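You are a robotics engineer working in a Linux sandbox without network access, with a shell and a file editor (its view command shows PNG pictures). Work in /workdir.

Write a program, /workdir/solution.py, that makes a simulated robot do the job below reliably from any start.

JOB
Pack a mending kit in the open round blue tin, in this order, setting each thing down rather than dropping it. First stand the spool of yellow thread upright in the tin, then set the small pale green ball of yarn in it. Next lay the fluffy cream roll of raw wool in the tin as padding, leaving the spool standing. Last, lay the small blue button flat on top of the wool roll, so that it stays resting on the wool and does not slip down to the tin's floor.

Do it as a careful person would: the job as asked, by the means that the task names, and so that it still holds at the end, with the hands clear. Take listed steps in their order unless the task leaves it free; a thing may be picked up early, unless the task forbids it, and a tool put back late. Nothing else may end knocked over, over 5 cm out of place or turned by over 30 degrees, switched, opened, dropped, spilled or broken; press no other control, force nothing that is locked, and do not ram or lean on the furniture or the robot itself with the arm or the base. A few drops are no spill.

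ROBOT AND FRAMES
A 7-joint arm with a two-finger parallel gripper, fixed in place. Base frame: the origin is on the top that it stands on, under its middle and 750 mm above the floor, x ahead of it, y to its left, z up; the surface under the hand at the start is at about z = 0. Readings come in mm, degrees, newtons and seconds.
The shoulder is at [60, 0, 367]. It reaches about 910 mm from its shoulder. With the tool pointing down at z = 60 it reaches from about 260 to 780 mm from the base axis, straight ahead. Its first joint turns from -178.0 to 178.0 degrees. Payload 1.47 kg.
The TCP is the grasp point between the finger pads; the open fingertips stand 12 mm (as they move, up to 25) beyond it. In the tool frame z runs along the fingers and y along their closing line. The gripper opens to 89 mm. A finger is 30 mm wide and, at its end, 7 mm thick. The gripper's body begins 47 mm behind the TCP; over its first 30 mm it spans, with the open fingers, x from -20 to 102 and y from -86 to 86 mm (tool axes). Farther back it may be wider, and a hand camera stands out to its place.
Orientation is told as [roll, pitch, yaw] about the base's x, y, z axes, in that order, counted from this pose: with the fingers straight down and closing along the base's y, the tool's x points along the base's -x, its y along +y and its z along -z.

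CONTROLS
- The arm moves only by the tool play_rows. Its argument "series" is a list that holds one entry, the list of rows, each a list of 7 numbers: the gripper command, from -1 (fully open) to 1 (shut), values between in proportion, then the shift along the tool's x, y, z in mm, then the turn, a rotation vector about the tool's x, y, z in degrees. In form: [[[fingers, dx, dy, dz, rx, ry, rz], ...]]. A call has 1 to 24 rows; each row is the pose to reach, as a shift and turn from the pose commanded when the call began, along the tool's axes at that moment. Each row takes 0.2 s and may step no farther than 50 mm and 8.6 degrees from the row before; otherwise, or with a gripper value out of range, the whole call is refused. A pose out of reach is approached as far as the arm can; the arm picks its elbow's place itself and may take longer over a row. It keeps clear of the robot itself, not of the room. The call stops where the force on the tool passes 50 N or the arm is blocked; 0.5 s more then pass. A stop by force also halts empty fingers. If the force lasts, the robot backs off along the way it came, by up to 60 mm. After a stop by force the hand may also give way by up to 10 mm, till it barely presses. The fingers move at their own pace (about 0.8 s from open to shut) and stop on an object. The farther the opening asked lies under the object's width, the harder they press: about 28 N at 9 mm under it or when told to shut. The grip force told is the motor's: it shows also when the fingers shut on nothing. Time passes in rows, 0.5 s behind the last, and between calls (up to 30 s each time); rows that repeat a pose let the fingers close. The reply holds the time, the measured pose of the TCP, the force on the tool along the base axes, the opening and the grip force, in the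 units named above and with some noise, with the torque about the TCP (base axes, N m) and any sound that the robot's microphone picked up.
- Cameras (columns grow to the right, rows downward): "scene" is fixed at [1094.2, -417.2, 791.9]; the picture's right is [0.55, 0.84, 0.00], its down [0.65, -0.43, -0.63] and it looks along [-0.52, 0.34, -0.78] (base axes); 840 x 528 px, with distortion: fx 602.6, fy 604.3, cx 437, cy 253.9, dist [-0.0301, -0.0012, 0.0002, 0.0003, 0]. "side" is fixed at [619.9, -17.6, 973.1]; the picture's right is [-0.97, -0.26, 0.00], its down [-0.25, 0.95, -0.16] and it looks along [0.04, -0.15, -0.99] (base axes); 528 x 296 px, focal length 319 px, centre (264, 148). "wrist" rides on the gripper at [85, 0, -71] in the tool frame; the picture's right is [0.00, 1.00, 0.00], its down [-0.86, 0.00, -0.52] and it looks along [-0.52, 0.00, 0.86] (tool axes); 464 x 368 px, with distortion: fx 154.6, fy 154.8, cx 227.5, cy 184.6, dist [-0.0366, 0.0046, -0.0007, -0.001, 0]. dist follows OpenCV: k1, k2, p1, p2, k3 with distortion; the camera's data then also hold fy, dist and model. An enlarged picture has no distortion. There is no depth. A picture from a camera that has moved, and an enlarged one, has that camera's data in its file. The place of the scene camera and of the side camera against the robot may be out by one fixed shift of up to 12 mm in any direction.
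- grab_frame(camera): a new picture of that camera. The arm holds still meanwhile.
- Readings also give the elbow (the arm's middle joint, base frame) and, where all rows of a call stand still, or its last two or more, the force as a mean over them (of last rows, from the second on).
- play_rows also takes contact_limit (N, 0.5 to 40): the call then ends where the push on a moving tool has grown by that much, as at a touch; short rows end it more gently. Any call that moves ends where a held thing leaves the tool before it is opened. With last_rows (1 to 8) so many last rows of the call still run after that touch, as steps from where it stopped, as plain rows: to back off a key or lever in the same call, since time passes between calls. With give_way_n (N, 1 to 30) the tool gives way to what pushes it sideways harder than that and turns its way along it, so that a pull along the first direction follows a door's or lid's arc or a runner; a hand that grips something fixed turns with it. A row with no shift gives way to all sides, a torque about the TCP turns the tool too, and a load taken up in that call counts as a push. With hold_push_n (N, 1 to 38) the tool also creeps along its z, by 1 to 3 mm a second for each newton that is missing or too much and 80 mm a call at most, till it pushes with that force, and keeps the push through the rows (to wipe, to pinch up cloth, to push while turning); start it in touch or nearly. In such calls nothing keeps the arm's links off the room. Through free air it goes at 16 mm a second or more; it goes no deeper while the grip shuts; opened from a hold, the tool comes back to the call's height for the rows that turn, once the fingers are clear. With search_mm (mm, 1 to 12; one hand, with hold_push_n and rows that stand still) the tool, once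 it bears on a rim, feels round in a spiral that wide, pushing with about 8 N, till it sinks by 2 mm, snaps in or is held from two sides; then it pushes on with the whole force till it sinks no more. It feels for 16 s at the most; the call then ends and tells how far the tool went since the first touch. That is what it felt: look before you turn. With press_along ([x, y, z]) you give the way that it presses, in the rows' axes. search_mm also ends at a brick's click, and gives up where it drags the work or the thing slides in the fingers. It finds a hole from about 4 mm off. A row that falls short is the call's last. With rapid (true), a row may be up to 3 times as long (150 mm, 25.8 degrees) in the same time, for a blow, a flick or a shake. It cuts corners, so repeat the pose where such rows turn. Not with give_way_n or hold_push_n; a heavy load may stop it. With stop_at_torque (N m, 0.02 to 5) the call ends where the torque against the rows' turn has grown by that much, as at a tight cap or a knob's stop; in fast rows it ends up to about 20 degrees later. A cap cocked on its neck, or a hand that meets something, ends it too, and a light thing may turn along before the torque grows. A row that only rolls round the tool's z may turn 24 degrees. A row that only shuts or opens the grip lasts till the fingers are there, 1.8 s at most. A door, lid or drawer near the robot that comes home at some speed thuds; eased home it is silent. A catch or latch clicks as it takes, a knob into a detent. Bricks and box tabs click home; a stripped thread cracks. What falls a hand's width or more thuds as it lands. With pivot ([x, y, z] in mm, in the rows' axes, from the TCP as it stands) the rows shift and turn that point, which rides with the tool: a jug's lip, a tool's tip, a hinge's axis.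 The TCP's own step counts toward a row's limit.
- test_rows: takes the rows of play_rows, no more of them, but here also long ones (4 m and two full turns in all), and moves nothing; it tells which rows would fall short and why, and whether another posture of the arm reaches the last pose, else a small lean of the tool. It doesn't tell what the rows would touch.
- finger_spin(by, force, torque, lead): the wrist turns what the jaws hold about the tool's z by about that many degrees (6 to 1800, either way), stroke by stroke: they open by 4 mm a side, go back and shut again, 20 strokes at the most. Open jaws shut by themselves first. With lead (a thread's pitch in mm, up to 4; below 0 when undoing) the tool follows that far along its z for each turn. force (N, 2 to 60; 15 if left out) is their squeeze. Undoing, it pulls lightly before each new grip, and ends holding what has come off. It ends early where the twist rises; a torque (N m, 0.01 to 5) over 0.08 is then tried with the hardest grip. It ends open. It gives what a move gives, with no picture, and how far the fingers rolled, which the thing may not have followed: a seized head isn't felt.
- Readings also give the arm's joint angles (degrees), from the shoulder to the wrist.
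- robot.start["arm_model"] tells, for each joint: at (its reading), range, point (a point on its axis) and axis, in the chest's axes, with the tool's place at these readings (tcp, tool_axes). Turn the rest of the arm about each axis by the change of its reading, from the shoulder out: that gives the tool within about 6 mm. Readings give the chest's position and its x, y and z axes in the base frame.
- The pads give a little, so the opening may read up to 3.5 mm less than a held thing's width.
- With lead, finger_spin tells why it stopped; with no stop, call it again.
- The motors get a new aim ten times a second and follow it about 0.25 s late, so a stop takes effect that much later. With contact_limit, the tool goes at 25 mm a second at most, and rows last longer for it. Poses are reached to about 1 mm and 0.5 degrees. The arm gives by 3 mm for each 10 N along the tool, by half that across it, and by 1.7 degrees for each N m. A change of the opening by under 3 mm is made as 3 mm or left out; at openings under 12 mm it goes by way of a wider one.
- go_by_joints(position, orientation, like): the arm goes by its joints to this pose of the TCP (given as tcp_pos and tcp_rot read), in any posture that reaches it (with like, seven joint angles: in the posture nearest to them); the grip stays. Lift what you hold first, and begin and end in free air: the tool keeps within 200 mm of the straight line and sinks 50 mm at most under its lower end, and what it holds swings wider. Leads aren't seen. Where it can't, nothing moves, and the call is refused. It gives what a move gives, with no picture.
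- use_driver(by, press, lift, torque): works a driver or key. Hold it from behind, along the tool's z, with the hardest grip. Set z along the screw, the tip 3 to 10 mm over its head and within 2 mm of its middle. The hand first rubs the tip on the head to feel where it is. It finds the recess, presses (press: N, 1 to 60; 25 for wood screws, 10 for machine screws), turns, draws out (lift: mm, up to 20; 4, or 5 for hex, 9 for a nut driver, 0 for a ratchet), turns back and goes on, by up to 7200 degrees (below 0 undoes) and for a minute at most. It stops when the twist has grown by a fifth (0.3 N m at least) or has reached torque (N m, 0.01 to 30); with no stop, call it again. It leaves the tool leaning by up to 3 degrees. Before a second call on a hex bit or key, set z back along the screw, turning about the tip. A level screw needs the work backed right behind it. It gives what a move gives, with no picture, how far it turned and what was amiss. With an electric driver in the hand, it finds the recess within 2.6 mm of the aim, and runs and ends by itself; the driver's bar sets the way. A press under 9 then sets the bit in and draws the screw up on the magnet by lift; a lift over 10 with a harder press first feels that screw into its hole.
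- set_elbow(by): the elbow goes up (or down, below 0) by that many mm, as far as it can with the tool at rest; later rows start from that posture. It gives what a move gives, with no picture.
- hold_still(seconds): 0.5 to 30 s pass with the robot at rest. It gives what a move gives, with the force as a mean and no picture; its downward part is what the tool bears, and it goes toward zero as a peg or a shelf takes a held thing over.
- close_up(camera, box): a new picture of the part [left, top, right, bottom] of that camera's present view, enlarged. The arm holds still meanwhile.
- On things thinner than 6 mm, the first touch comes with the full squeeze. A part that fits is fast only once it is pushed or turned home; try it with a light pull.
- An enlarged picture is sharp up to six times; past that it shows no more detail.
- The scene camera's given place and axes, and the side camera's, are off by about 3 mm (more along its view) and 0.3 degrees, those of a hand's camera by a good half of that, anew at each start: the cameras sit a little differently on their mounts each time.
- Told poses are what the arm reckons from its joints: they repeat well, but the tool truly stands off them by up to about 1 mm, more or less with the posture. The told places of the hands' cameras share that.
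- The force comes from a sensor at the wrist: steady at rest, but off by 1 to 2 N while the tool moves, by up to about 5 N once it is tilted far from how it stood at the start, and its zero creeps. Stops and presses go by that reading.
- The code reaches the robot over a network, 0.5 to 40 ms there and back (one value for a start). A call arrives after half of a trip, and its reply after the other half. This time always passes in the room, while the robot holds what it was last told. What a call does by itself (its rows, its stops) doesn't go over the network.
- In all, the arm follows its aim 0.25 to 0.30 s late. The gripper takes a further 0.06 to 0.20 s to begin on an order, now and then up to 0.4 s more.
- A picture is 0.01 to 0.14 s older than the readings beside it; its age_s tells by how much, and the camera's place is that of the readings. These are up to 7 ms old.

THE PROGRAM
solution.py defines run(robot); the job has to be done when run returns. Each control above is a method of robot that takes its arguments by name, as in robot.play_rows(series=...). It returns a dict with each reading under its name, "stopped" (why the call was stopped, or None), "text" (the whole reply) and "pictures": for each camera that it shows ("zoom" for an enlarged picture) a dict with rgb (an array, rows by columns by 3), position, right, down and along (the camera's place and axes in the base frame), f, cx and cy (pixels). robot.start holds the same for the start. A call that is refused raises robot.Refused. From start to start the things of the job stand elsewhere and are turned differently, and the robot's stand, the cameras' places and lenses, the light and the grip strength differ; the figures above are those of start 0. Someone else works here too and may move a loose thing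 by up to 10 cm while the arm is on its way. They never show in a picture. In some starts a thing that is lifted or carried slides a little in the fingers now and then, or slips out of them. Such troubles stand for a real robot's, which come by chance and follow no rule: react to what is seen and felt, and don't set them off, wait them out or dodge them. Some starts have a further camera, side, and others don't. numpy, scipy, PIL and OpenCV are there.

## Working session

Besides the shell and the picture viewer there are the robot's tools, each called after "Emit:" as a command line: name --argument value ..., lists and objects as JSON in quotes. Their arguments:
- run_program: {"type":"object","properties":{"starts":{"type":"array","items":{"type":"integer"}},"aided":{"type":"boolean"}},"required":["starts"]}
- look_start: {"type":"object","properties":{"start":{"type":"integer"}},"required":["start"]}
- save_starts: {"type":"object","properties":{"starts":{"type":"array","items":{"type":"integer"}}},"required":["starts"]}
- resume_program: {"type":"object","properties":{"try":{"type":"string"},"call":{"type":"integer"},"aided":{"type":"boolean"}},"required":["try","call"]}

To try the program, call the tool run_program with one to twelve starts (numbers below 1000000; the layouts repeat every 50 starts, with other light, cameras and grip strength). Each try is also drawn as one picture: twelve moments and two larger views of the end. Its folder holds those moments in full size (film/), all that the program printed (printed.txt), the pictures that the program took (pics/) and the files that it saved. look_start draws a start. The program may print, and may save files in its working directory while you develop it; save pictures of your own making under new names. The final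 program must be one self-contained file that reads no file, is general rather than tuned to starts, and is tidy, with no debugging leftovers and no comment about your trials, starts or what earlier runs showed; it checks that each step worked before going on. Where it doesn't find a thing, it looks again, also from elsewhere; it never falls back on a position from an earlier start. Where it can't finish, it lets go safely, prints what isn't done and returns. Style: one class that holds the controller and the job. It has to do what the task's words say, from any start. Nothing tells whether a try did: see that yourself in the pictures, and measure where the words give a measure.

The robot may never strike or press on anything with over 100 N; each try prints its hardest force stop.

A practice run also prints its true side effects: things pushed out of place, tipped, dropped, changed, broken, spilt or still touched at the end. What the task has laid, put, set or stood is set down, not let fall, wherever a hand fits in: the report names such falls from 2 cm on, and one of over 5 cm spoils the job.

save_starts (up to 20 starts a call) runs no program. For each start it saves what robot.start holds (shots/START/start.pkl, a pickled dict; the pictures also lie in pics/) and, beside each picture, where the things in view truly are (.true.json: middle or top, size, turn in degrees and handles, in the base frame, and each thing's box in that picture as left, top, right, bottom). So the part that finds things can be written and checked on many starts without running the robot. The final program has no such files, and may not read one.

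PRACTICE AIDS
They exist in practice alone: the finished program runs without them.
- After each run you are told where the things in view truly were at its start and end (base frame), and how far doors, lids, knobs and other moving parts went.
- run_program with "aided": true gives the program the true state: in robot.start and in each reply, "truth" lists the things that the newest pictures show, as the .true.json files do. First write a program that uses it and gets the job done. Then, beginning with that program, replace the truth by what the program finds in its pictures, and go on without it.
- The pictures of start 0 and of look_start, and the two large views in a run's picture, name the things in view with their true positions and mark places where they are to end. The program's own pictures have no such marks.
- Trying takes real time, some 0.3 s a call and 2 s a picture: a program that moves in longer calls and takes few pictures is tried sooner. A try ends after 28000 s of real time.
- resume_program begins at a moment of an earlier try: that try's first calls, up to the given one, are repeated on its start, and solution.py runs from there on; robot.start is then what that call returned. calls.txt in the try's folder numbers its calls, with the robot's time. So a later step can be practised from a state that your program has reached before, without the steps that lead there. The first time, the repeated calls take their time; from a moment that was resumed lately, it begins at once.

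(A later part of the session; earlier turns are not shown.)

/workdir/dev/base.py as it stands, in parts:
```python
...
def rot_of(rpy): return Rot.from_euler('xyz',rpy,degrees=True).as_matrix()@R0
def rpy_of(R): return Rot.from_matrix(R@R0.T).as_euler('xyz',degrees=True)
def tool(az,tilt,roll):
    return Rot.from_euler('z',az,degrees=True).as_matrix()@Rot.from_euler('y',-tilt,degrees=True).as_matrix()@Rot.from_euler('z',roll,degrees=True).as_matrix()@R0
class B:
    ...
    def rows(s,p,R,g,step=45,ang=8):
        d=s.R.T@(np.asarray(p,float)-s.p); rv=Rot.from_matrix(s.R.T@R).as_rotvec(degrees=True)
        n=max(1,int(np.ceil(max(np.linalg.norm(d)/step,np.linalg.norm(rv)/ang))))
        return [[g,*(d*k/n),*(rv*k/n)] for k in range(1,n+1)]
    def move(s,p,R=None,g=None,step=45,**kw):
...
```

View /workdir/runs/003_start0/film.png

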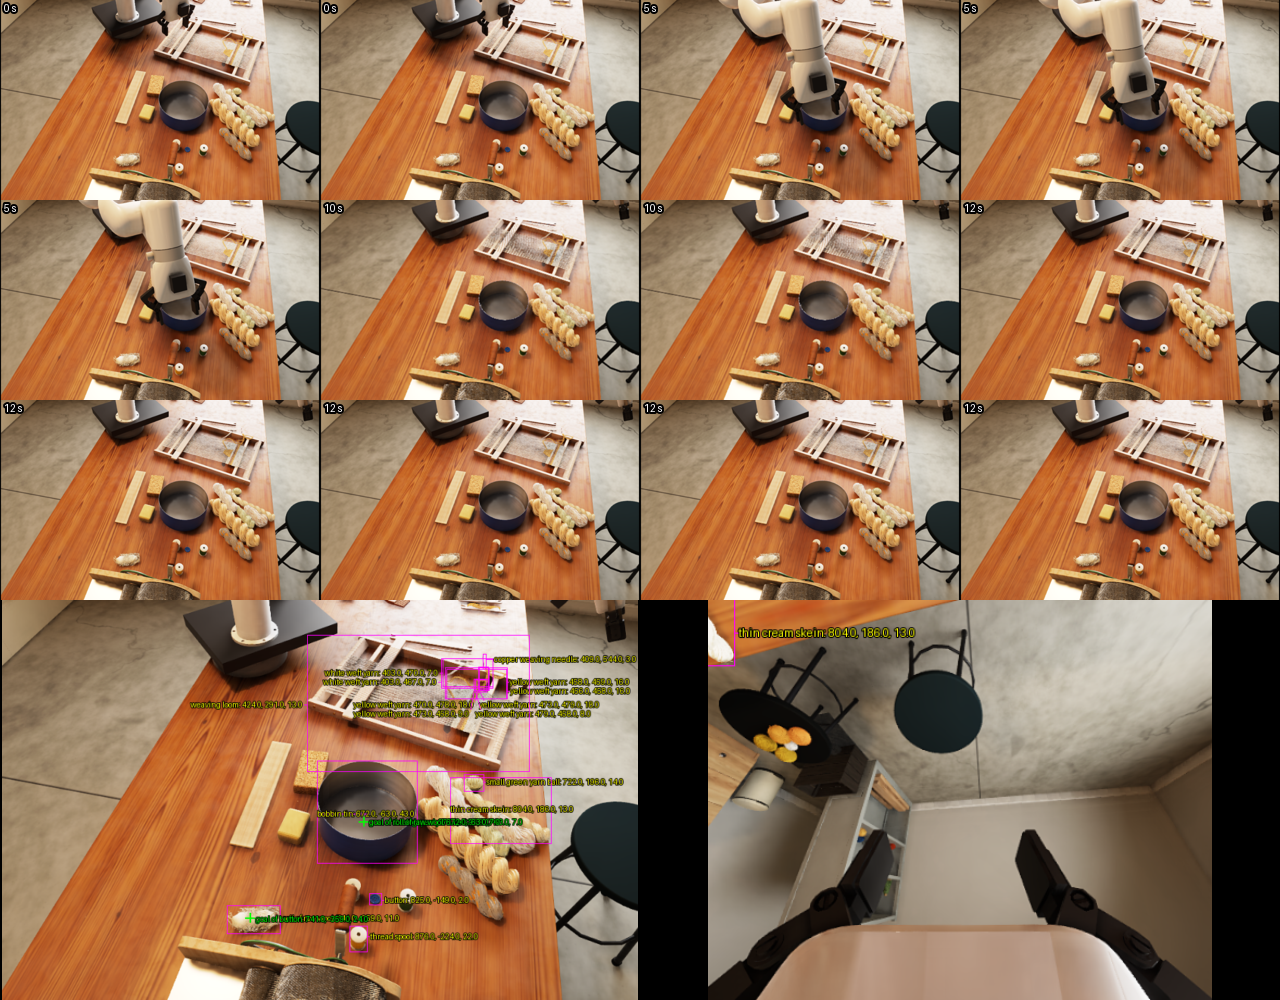

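```bash
cd /workdir; cat dev/base.py > solution.py; cat >> solution.py <<'E'
def project(pic,P):
    d=np.asarray(P,float)-pic['position']; z=d@pic['along']
    return np.array([pic['cx']+pic['f']*(d@pic['right'])/z, pic['cy']+pic['f']*(d@pic['down'])/z])
def run(robot):
    b=B(robot); sc=robot.start['pictures']['scene']; out=[]
    P=np.array([600.,0,330.])
    v=sc['position']-P; v/=np.linalg.norm(v)
    dn=np.array([0,0,-1.]); z=dn-(dn@v)*v; z/=np.linalg.norm(z)
    def shot(tag):
        p=np.array(b.last['tcp_pos']); R=rot_of(b.last['tcp_rot'])
        c=project(sc,p-R[:,2]*90); h=170
        box=[max(0,c[0]-h),max(0,c[1]-h),min(840,c[0]+h),min(528,c[1]+h)]
        o=robot.close_up(camera='scene',box=[int(x) for x in box])
        w=robot.close_up(camera='wrist',box=[0,0,464,368])
        print(tag,o['pictures']['zoom']['rgb'].shape,w['pictures']['zoom']['rgb'].shape,b.last['finger_gap'],b.last['joint angles'],o['text'][:200])
        out.append((tag,b.last,o['pictures']['zoom'],w['pictures']['zoom']))
    for tag,x in (('y',np.cross(v,z)),('x',v)):
        R=np.column_stack([x,np.cross(z,x),z])
        o=robot.go_by_joints(position=list(P),orientation=[float(a) for a in rpy_of(R)]); b.last=o; b.p=P.copy(); b.R=R
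        for g in ((-1,1) if tag=='y' else (-1,-.5,0,.3,.6,1)):
            b.g=g; b.last=robot.play_rows(series=[[[g,0,0,0,0,0,0]]*5]); shot(f'{tag}{g}')
    for box in ([200,150,264,214],[100,100,364,200],[150,100,250,300]):
        w=robot.close_up(camera='wrist',box=box)['pictures']['zoom']; print(box,w['rgb'].shape,{k:v for k,v in w.items() if k!='rgb'})
    pickle.dump(out,open('geo.pkl','wb'))
E
```

```text
(no output)
```

Emit:
run_program --starts '[0]'

```text
start 0: the program ran to its end; ended at 21 s after 29 calls; force stops 0; side effects: none; picture: runs/004_start0/film.png
truly, at the start (base frame, mm): thread spool middle [876.0, -224.0, 22.0], turned -80.0 degrees; bobbin tin middle [672.0, -63.0, 43.0], turned -45.0 degrees; small green yarn ball middle [722.0, 196.0, 14.0]; roll of raw wool middle [741.0, -359.0, 11.0], turned -116.0 degrees; button middle [825.0, -149.0, 2.0], turned -158.0 degrees; sanding block middle [502.0, -92.0, 15.0], turned -41.0 degrees; warp thread middle [426.0, 175.0, 23.0]; warp thread middle [424.0, 179.0, 23.0]; warp thread middle [421.0, 184.0, 23.0]; warp thread middle [418.0, 189.0, 23.0]; warp thread middle [415.0, 194.0, 23.0]; warp thread middle [413.0, 198.0, 23.0]; warp thread middle [410.0, 203.0, 23.0]; warp thread middle [407.0, 207.0, 23.0]; warp thread middle [404.0, 212.0, 23.0]; warp thread middle [401.0, 216.0, 23.0]
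truly, at the end (base frame, mm): thread spool middle [876.0, -224.0, 22.0], turned -80.0 degrees; bobbin tin middle [672.0, -63.0, 43.0], turned -45.0 degrees; small green yarn ball middle [722.0, 196.0, 14.0]; roll of raw wool middle [741.0, -359.0, 11.0], turned -116.0 degrees; button middle [825.0, -149.0, 2.0], turned -158.0 degrees; sanding block middle [502.0, -92.0, 15.0], turned -41.0 degrees; white skein middle [717.0, 127.0, 19.0]; waxing sponge middle [608.0, -197.0, 14.0]; thick straw skein middle [832.0, 63.0, 27.0]; warp thread middle [426.0, 175.0, 23.0]; small red skein middle [815.0, 90.0, 8.0]; warp thread middle [424.0, 179.0, 23.0]; warp thread middle [421.0, 184.0, 23.0]; wide shed stick middle [481.0, -205.0, 4.0], turned -45.0 degrees; warp thread middle [418.0, 189.0, 23.0]; thread spool middle [796.0, -180.0, 22.0], turned -45.0 degrees
y-1 (526, 840, 3) (374, 464, 3) 88.7 [-86.3, -36.7, 87.2, 127.7, 22.1, 29.6, -58.2] 2.45 times; it has an f, cx and cy of its own
y1 (526, 840, 3) (374, 464, 3) 0.0 [-86.3, -36.7, 87.2, 127.7, 22.1, 29.6, -58.2] 2.45 times; it has an f, cx and cy of its own
x-1 (526, 840, 3) (374, 464, 3) 88.7 [-94.0, -80.4, 76.1, 122.5, 73.3, 60.8, 1.9] 2.45 times; it has an f, cx and cy of its own
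x-0.5 (526, 840, 3) (374, 464, 3) 66.7 [-94.0, -80.4, 76.1, 122.5, 73.3, 60.8, 1.9] 2.45 times; it has an f, cx and cy of its own
x0 (526, 840, 3) (374, 464, 3) 44.7 [-94.0, -80.4, 76.1, 122.5, 73.3, 60.8, 1.9] 2.45 times; it has an f, cx and cy of its own
x0.3 (526, 840, 3) (374, 464, 3) 30.7 [-94.0, -80.4, 76.1, 122.5, 73.3, 60.8, 1.9] 2.45 times; it has an f, cx and cy of its own
x0.6 (526, 840, 3) (374, 464, 3) 18.0 [-94.0, -80.4, 76.1, 122.5, 73.3, 60.8, 1.9] 2.45 times; it has an f, cx and cy of its own
x1 (526, 840, 3) (374, 464, 3) 0.0 [-94.0, -80.4, 76.1, 122.5, 73.3, 60.8, 1.9] 2.45 times; it has an f, cx and cy of its own
[200, 150, 264, 214] (374, 464, 3) {'position': array([621.8, -18. , 436.6]), 'right': array([-6.458e-01, -7.636e-01, -5.000e-04]), 'down': array([-0.7612,  0.6439, -0.0767]), 'along': array([ 0.0589, -0.0491, -0.9971]), 'f': 900.9, 'cx': 205.4, 'cy': 201.7, 'age_s': 0.044}
[100, 100, 364, 200] (374, 464, 3) {'position': array([621.8, -18. , 436.6]), 'right': array([-6.458e-01, -7.636e-01, -5.000e-04]), 'down': array([-0.7612,  0.6439, -0.0767]), 'along': array([ 0.0589, -0.0491, -0.9971]), 'f': 262.5, 'cx': 222.9, 'cy': 247.7, 'age_s': 0.027}
[150, 100, 250, 300] (374, 464, 3) {'position': array([621.8, -17.9, 436.6]), 'right': array([-6.458e-01, -7.636e-01, -5.000e-04]), 'down': array([-0.7612,  0.6439, -0.0767]), 'along': array([ 0.0589, -0.0491, -0.9971]), 'f': 282.4, 'cx': 283.5, 'cy': 156.9, 'age_s': 0.033}
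```

```bash
cd /workdir; ls runs/004_start0; cat > dev/geo.py <<'E'
import sys; sys.path.insert(0,'dev')
from base import *
import cv2
out=pickle.load(open('runs/004_start0/geo.pkl','rb'))
def ortho(pic,p,R,ax,off=0,s=3):
    a=np.arange(-130,130,1/s); z=np.arange(-270,50,1/s)
    A,Z=np.meshgrid(a,z)
    P=p+A[...,None]*R[:,ax]+Z[...,None]*R[:,2]+off*R[:,1-ax]
    d=P-pic['position']; w=d@pic['along']
    u=pic['cx']+pic['f']*(d@pic['right'])/w; v=pic['cy']+pic['f']*(d@pic['down'])/w
    im=cv2.remap(np.ascontiguousarray(pic['rgb'][...,::-1]),u.astype('f4'),v.astype('f4'),cv2.INTER_CUBIC)
    im=(255*(im/255)**.7).astype('u1')
    g=im.copy()
    for k in range(-120,130,20): cv2.line(g,((k+130)*s,0),((k+130)*s,2000),(0,255,0),1); cv2.putText(im,str(k),((k+130)*s,12),0,.4,(0,255,255));cv2.putText(g,str(k),((k+130)*s,12),0,.4,(0,255,255))
    for k in range(-260,50,20): cv2.line(g,(0,(k+270)*s),(2000,(k+270)*s),(0,255,0),1); cv2.putText(im,str(k),(0,(k+270)*s),0,.4,(0,255,255));cv2.putText(g,str(k),(0,(k+270)*s),0,.4,(0,255,255))
    return cv2.addWeighted(im,.65,g,.35,0)
ims={}
for tag,o,sc,w in out:
    ims[tag]=ortho(sc,np.array(o['tcp_pos']),rot_of(o['tcp_rot']),0 if tag[0]=='y' else 1)
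cv2.imwrite('dev/m1.png',np.hstack([ims['y-1'],ims['y1']]))
cv2.imwrite('dev/m2.png',np.vstack([np.hstack([ims['x-1'][200:],ims['x0'][200:]]),np.hstack([ims['x0.3'][200:],ims['x1'][200:]])]))
E
python3 dev/geo.py
```

```text
calls.txt
film
film.png
geo.pkl
pics
printed.txt
solution.py
```

View /workdir/dev/m1.png

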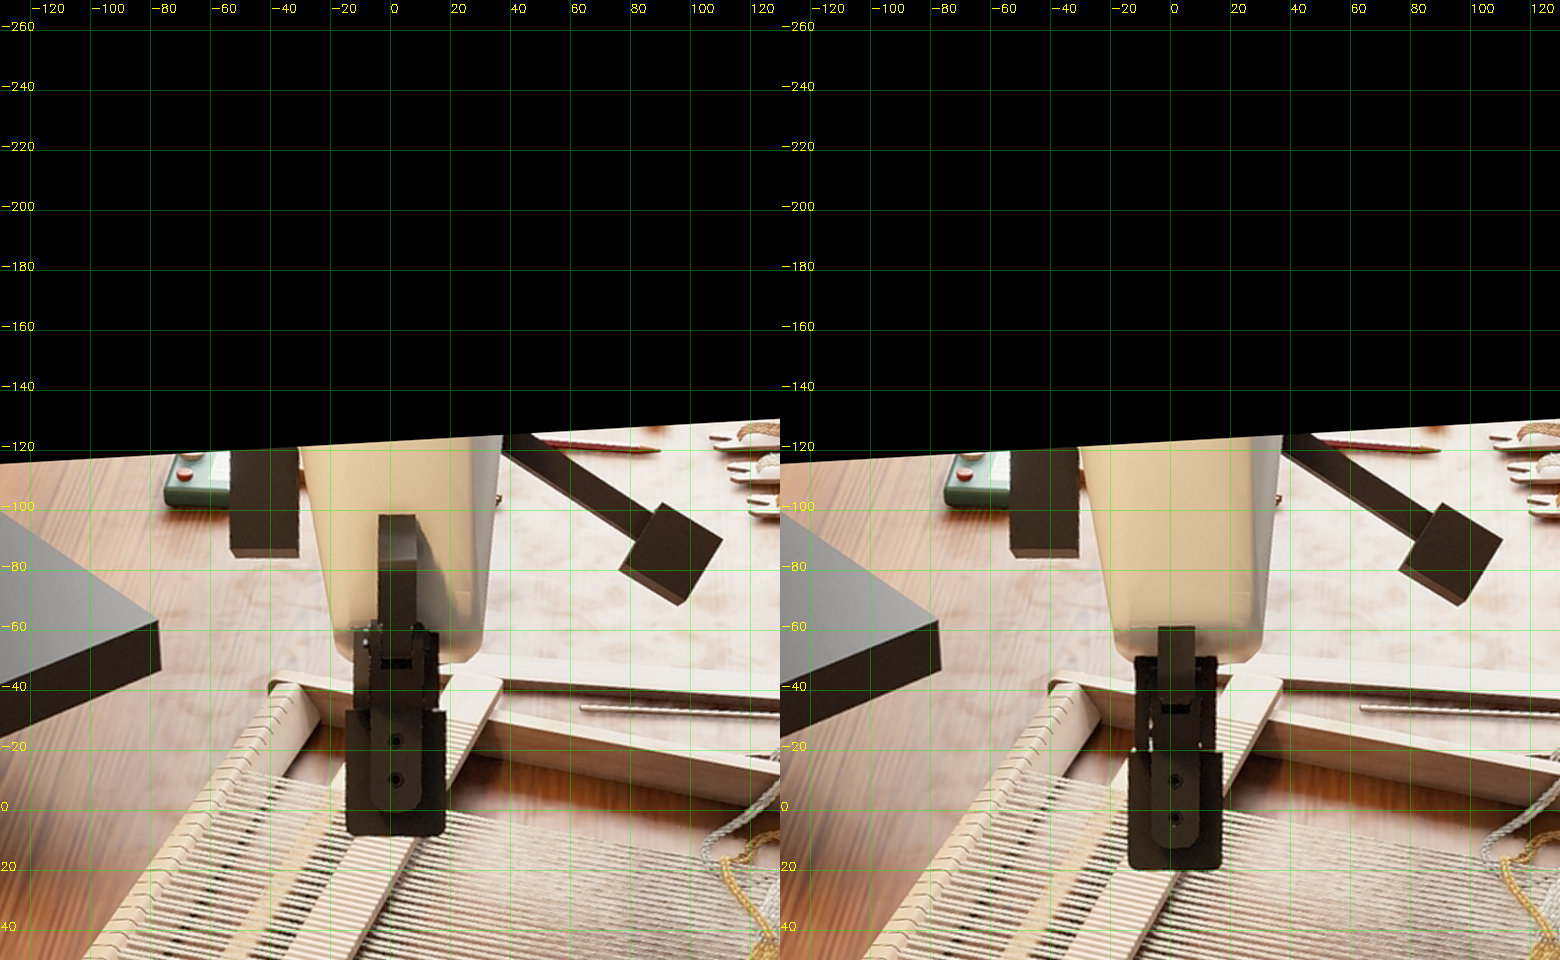

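View /workdir/dev/m2.png

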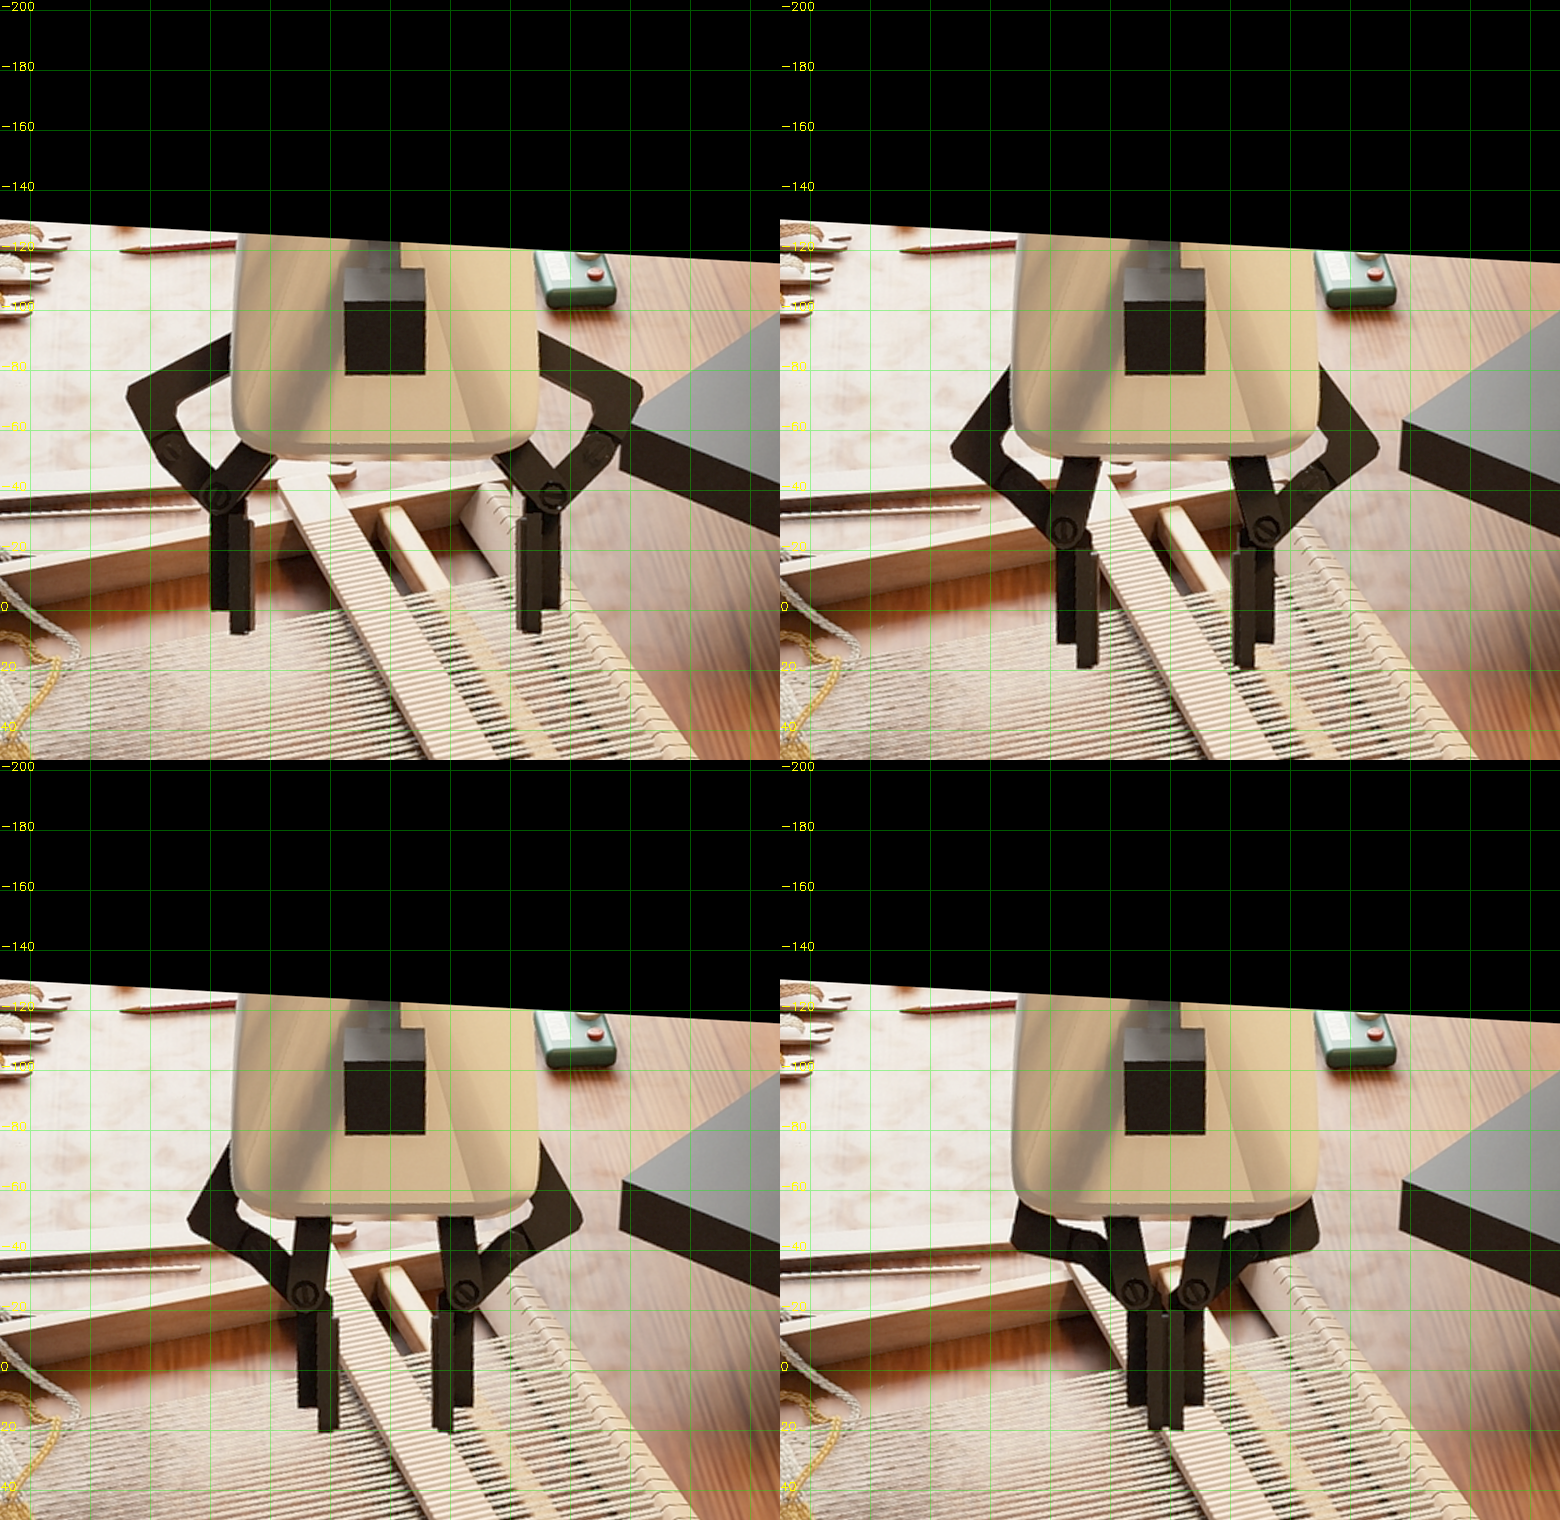

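```bash
cd /workdir; cat dev/base.py > solution.py; cat >> solution.py <<'E'
def unit(az): return np.array([np.cos(np.radians(az)),np.sin(np.radians(az)),0])
def run(robot):
    b=B(robot); out={'start':robot.start}
    T={}
    def note(o):
        for t in o.get('truth',[]):
            T[(t['name'],tuple(t['centre']))]=t
    note(robot.start)
    first={}
    for t in robot.start['truth']: first.setdefault(t['name'],t)
    tin=np.array(first['bobbin tin']['centre'],float)
    azof=lambda p: np.degrees(np.arctan2(p[1],p[0]-60))
    def pose(c,az):
        R=tool(az,31.2,180); return np.array(c)-R@[85,0,-71],R
    def shot(box=(98,0,365,215)):
        o=robot.close_up(camera='wrist',box=list(box)); note(o); return o['pictures']['zoom']
    b.move([*b.p[:2],360])
    az=azof(tin); p,R=pose([*(tin[:2]-150*unit(az)[:2]),450],az)
    o=robot.go_by_joints(position=[float(v) for v in p],orientation=[float(a) for a in rpy_of(R)],like=[float(az),0,0,90,0,60,0]); b.p,b.R=p,R
    print(o['time_s'],o['joint angles'],o['tcp_pos'],p)
    sweeps=[]
    for a,l in ((-150,0),(-150,-200),(30,-180),(60,0),(-60,200)):
        c=tin+a*unit(az)+l*unit(az+90); c[2]=420
        o=b.move(*pose(c,azof(c))); print(o['time_s'],o['joint angles']); sweeps.append(shot())
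    out['sweeps']=sweeps
    for name in ('thread spool','small green yarn ball','roll of raw wool','button'):
        t=np.array(first[name]['centre'],float); az=azof(t); c=t-110*unit(az); c[2]=340; pics=[]
        for d in (0*unit(az),30*unit(az+90),30*unit(az)):
            o=b.move(*pose(c+d,az)); pics.append(shot())
        print(name,o['time_s'],o['joint angles']); out[name]=pics
    out['truth']=list(T.values()); out['first']=first
    pickle.dump(out,open('views.pkl','wb'))
E
```

```text
(no output)
```

Emit:
run_program --starts '[6,10]' --aided true

```text
start 6: the program ran to its end; ended at 30 s after 36 calls; force stops 0; side effects: none; picture: runs/005_start6/film.png
truly, at the start (base frame, mm): thread spool middle [663.0, 487.0, 22.0], turned 97.0 degrees; bobbin tin middle [420.0, 430.0, 43.0], turned 0.0 degrees; small green yarn ball middle [272.0, 649.0, 14.0]; roll of raw wool middle [598.0, 300.0, 11.0], turned 74.0 degrees; button middle [679.0, 426.0, 2.0], turned 167.0 degrees; wide shed stick middle [385.0, 195.0, 4.0], turned 0.0 degrees; waxing sponge middle [470.0, 290.0, 14.0]; sanding block middle [320.0, 290.0, 15.0], turned 4.0 degrees; thread spool middle [590.0, 435.0, 22.0], turned 0.0 degrees
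truly, at the end (base frame, mm): thread spool middle [663.0, 487.0, 22.0], turned 97.0 degrees; bobbin tin middle [420.0, 430.0, 43.0], turned 0.0 degrees; small green yarn ball middle [272.0, 649.0, 14.0]; roll of raw wool middle [598.0, 300.0, 11.0], turned 74.0 degrees; button middle [679.0, 426.0, 2.0], turned 167.0 degrees; thread spool middle [590.0, 435.0, 22.0], turned 0.0 degrees; waxing sponge middle [470.0, 290.0, 14.0]; thread spool middle [590.0, 535.0, 22.0], turned 80.0 degrees; licker-in roller middle [828.0, 336.0, 79.0], turned to 0.0 degrees (shut 0.0, open 360.0); drum carder crank middle [833.0, 440.0, 106.0], turned to 0.0 degrees (shut 0.0, open 360.0); wide shed stick middle [385.0, 195.0, 4.0], turned 0.0 degrees; sanding block middle [320.0, 290.0, 15.0], turned 4.0 degrees; grey and orange skein middle [534.0, 649.0, 17.0]; thick straw skein middle [444.0, 633.0, 27.0]; small red skein middle [413.0, 639.0, 8.0]; white skein middle [318.0, 597.0, 19.0]
truly, parts that move: licker-in roller turns from 0 (shut) to 360 (open) degrees: 0 at the start, 0 to 0 on the way, 0 at the end; drum carder crank turns from 0 (shut) to 360 (open) degrees: 0 at the start, 0 to 0 on the way, 0 at the end
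5.5 [106.7, -64.0, -48.9, 155.8, -65.9, 57.4, 46.7] [300.6, 287.6, 345.0] [300.64725668 287.43977881 345.23684173]
6.2 [105.5, -61.9, -53.2, 158.6, -70.6, 52.6, 48.7]
8.5 [93.5, -60.9, -62.4, 149.8, -77.1, 56.1, 52.3]
10.0 [135.5, -51.1, -87.8, 119.1, -78.3, 50.7, 48.9]
11.3 [153.1, -50.6, -88.6, 118.4, -77.5, 50.0, 48.4]
12.9 [156.0, -49.5, -75.6, 135.0, -76.4, 48.3, 50.9]
thread spool 17.0 [160.2, -59.3, -105.6, 103.7, -86.4, 46.3, 49.1]
small green yarn ball 21.4 [175.4, -58.6, -95.0, 124.4, -93.0, 48.3, 56.7]
roll of raw wool 26.1 [119.6, -57.2, -87.9, 138.0, -94.4, 47.8, 60.0]
button 30.5 [150.1, -62.9, -99.7, 109.4, -91.3, 50.6, 51.1]

start 10: the program crashed; ended at 1 s after 2 calls; force stops 0; side effects: none; picture: runs/005_start10/film.png
truly, at the start (base frame, mm): thread spool middle [722.0, 472.0, 22.0], turned 63.0 degrees; bobbin tin middle [470.0, 430.0, 43.0], turned 0.0 degrees; small green yarn ball middle [322.0, 649.0, 14.0]; roll of raw wool middle [657.0, 319.0, 11.0], turned 20.0 degrees; button middle [457.0, 298.0, 2.0], turned 140.0 degrees; wide shed stick middle [435.0, 195.0, 4.0], turned 0.0 degrees; waxing sponge middle [520.0, 290.0, 14.0]; sanding block middle [370.0, 290.0, 15.0], turned 4.0 degrees
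truly, at the end (base frame, mm): thread spool middle [722.0, 472.0, 22.0], turned 63.0 degrees; bobbin tin middle [470.0, 430.0, 43.0], turned 0.0 degrees; small green yarn ball middle [322.0, 649.0, 14.0]; roll of raw wool middle [657.0, 319.0, 11.0], turned 20.0 degrees; button middle [457.0, 298.0, 2.0], turned 140.0 degrees; wide shed stick middle [435.0, 195.0, 4.0], turned 0.0 degrees
Traceback (most recent call last):
  File "solution.py", line 45, in run
    o=robot.go_by_joints(position=[float(v) for v in p],orientation=[float(a) for a in rpy_of(R)],like=[float(az),0,0,90,0,60,0]); b.p,b.R=p,R
Refused: it found no way there; nothing moved
```

```bash
ls /workdir/runs
```

```text
003_start0
004_start0
005_start10
005_start6
```

```bash
cd /workdir; cat > dev/showv.py <<'E'
import sys,pickle,cv2,numpy as np
v=pickle.load(open(sys.argv[1],'rb'))
ims=[p['rgb'] for p in v['sweeps']]+[v[n][0]['rgb'] for n in ('thread spool','small green yarn ball','roll of raw wool','button')]
M=np.vstack([np.hstack(ims[i:i+3]) for i in (0,3,6)])
cv2.imwrite('dev/m1.png',M[...,::-1])
E
python3 dev/showv.py runs/005_start6/views.pkl
```

```text
(no output)
```

View /workdir/dev/m1.png

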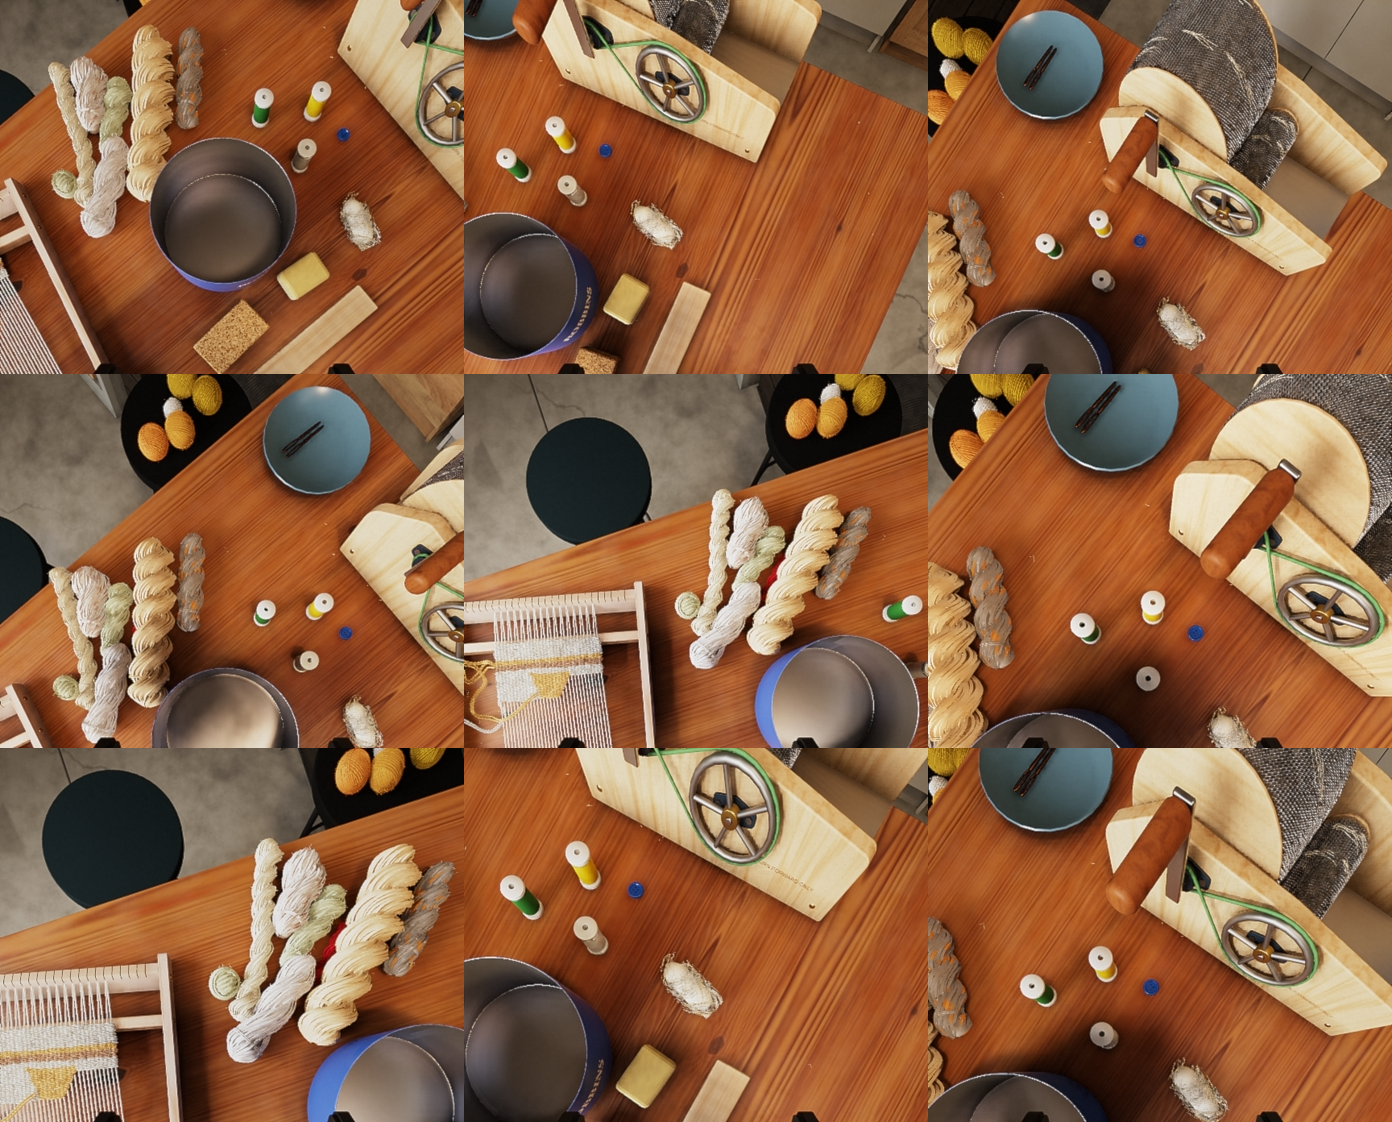

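```bash
cd /workdir; cat > dev/st1.py <<'E'
import sys,pickle,cv2,numpy as np,time
def K(p): return np.array([[p['f'],0,p['cx']],[0,p['f'],p['cy']],[0,0,1.]])
def A(p): return np.array([p['right'],p['down'],p['along']])
def plane_H(p,z):
    M=K(p)@A(p); return np.column_stack([M[:,0],M[:,1],M@(np.array([0,0,z])-p['position'])])
def feat(p):
    g=np.log(cv2.GaussianBlur(p['rgb'].astype('f4'),(0,0),.7)+12)
    return g
def sweep(ref,others,win=5):
    h,w=ref['rgb'].shape[:2]; H=ref['position'][2]
    inv=np.arange(1/(H+25),1/max(H-250,90),0.5/(ref['f']*30)); zs=H-1/inv
    def prep(p):
        g=feat(p); m=g-cv2.GaussianBlur(g,(0,0),6)
        return m
    a=prep(ref); bs=[prep(o) for o in others]
    C=np.zeros((len(zs),h,w),'f4')
    for k,z in enumerate(zs):
        for o,b in zip(others,bs):
            M=plane_H(o,z)@np.linalg.inv(plane_H(ref,z))
            wv=cv2.warpPerspective(b,M,(w,h),flags=cv2.INTER_LINEAR|cv2.WARP_INVERSE_MAP,borderValue=(9,9,9))
            d=np.minimum(cv2.absdiff(a,wv).sum(2),0.35)
            C[k]+=cv2.blur(d,(3,3))
    return zs,C
def sgm(C,P1,P2):
    out=np.zeros_like(C)
    for ax in (1,2):
        V=np.ascontiguousarray(np.moveaxis(C,ax,0)); O=np.moveaxis(out,ax,0)
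        for rng in (range(len(V)),range(len(V)-1,-1,-1)):
            L=np.zeros_like(V[0])
            for i in rng:
                m=L.min(0); N=np.minimum(L,m+P2)
                N[1:]=np.minimum(N[1:],L[:-1]+P1); N[:-1]=np.minimum(N[:-1],L[1:]+P1)
                L=V[i]+N-m; O[i]+=L
    return out
v=pickle.load(open(sys.argv[1],'rb')); rows=[]
for n in ('thread spool','small green yarn ball','roll of raw wool'):
    t=time.time(); zs,C=sweep(v[n][0],v[n][1:]); t1=time.time(); S=sgm(C,.08,.8); print(len(zs),t1-t,time.time()-t1)
    k=S.argmin(0); Z=zs[k]
    col=lambda Z:cv2.applyColorMap(np.uint8(np.clip(np.sqrt(np.clip(Z+10,0,None)/230)*255,0,255)),cv2.COLORMAP_TURBO)
    c=np.take_along_axis(C,k[None],0)[0]
    rows.append(np.hstack([v[n][0]['rgb'][...,::-1],col(Z),cv2.cvtColor(np.uint8(np.clip(c*350,0,255)),cv2.COLOR_GRAY2BGR)]))
cv2.imwrite('dev/m1.png',np.vstack(rows))
E
python3 dev/st1.py runs/005_start6/views.pkl
```

```text
127 5.583336114883423 5.859765529632568
127 2.781222343444824 2.795649290084839
127 2.9696614742279053 2.652332305908203
```

View /workdir/dev/m1.png

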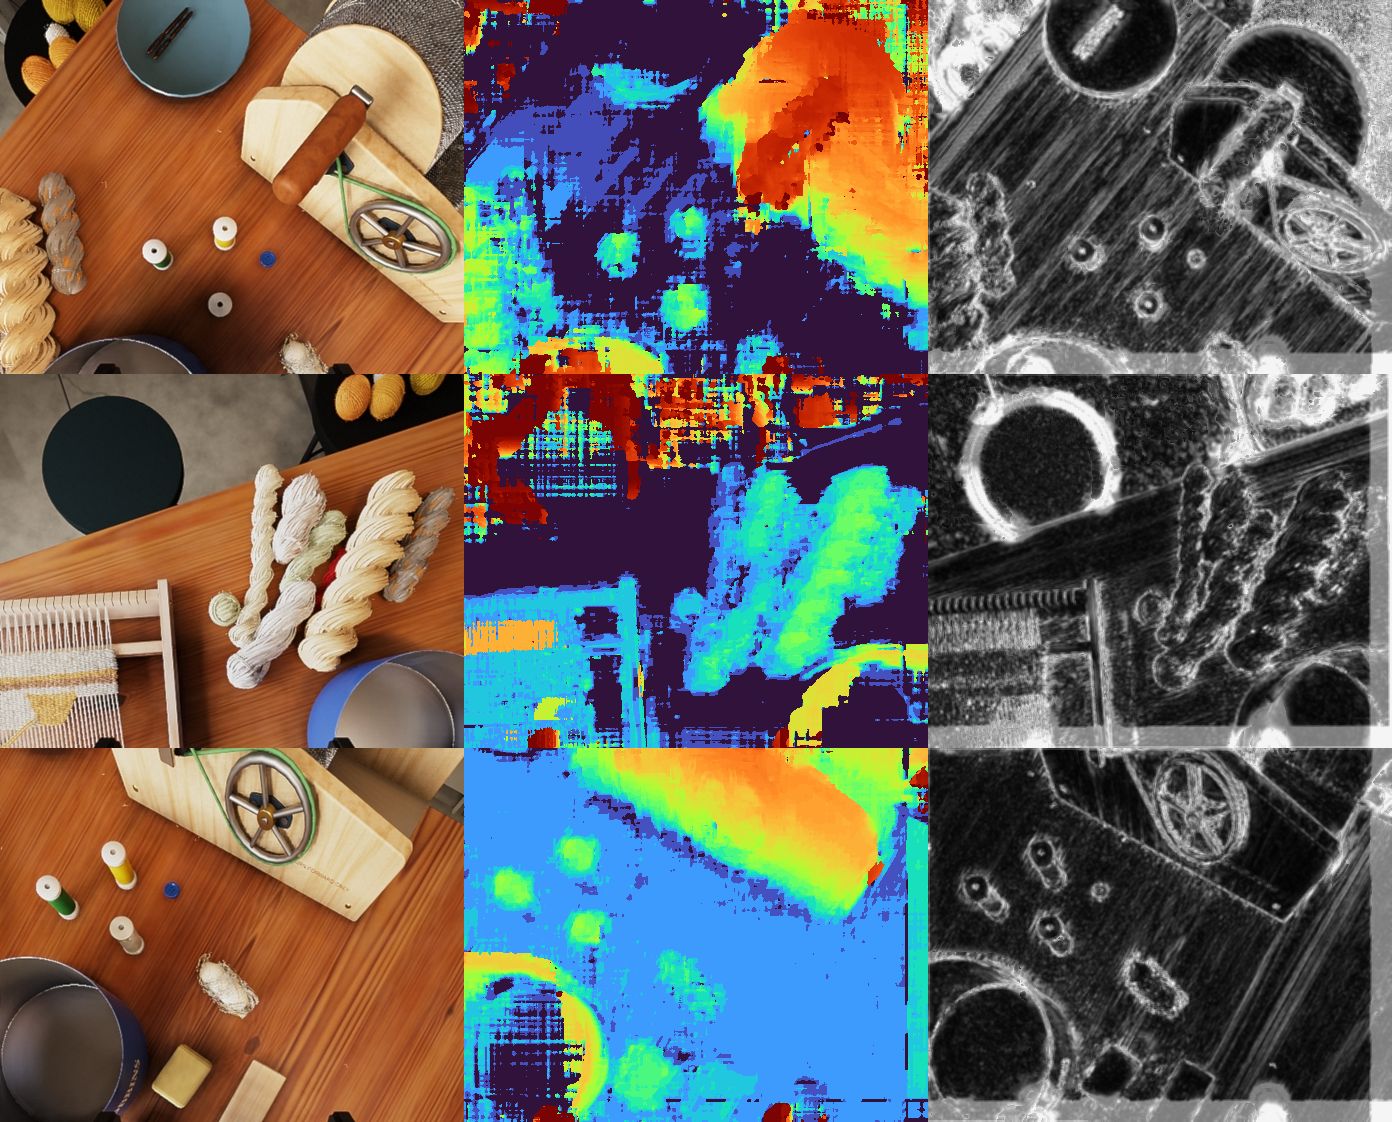

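```bash
cd /workdir; cat > dev/st2.py <<'E'
import sys,pickle,cv2,numpy as np,time
def K(p): return np.array([[p['f'],0,p['cx']],[0,p['f'],p['cy']],[0,0,1.]])
def A(p): return np.array([p['right'],p['down'],p['along']])
def plane_H(p,z):
    M=K(p)@A(p); return np.column_stack([M[:,0],M[:,1],M@(np.array([0,0,z])-p['position'])])
v=pickle.load(open(sys.argv[1],'rb'))
for n in ('thread spool','small green yarn ball','roll of raw wool','button'):
    ref=v[n][0]; a=cv2.cvtColor(ref['rgb'],cv2.COLOR_RGB2GRAY); r=ref['rgb'].astype(float)
    tab=np.uint8((r[...,0]>1.5*r[...,1])&(r[...,0]>60)); tab=cv2.erode(tab,np.ones((25,25)))
    pts=cv2.goodFeaturesToTrack(a,300,.01,8,mask=tab)
    for o in v[n][1:]:
        M=plane_H(o,0)@np.linalg.inv(plane_H(ref,0))
        b=cv2.warpPerspective(cv2.cvtColor(o['rgb'],cv2.COLOR_RGB2GRAY),M,a.shape[::-1],flags=cv2.INTER_CUBIC|cv2.WARP_INVERSE_MAP)
        hp=lambda g:np.uint8(np.clip(128+4*(g.astype('f4')-cv2.GaussianBlur(g.astype('f4'),(0,0),4)),0,255))
        q,st,e=cv2.calcOpticalFlowPyrLK(hp(a),hp(b),pts,None,winSize=(25,25),maxLevel=1)
        d=(q-pts)[:,0]; print(n,np.round(o['position']-ref['position'],1),np.round(o['along']-ref['along'],4),'age',ref['age_s'],o['age_s'],'flow',np.round(np.median(d,0),2),np.round(np.median(abs(d-np.median(d,0)),0),2))
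E
python3 dev/st2.py runs/005_start6/views.pkl
```

```text
thread spool [-18.9  23.5   1.1] [ 0.0009 -0.0003  0.    ] age 0.113 0.123 flow [-1.92 -0.91] [0.94 0.59]
thread spool [24.  19.   0.3] [-0.0009 -0.0004  0.    ] age 0.113 0.12 flow [ 0.26 -0.52] [0.74 0.67]
small green yarn ball [-26.8   9.1  -0.6] [-0.0035  0.0011  0.    ] age 0.12 0.101 flow [-0.88  0.04] [0.58 0.26]
small green yarn ball [10.6 28.9 -1. ] [-0.0054 -0.0001  0.    ] age 0.12 0.105 flow [-0.21 -1.55] [0.78 0.34]
roll of raw wool [-14.9  25.9  -0.7] [ 0.0012 -0.0014  0.    ] age 0.105 0.119 flow [-0.24  0.15] [0.22 0.44]
roll of raw wool [26.3 13.7  0. ] [-0.0007 -0.0001  0.    ] age 0.105 0.106 flow [ 0.6  -0.43] [0.19 0.36]
button [-17.5  25.3   0.3] [-0.0006  0.      0.    ] age 0.11 0.115 flow [ 0.25 -0.15] [0.19 0.27]
button [24.6 17.5 -0.3] [-0.0015 -0.0004  0.    ] age 0.11 0.101 flow [ 0.85 -0.19] [0.36 0.42]
```

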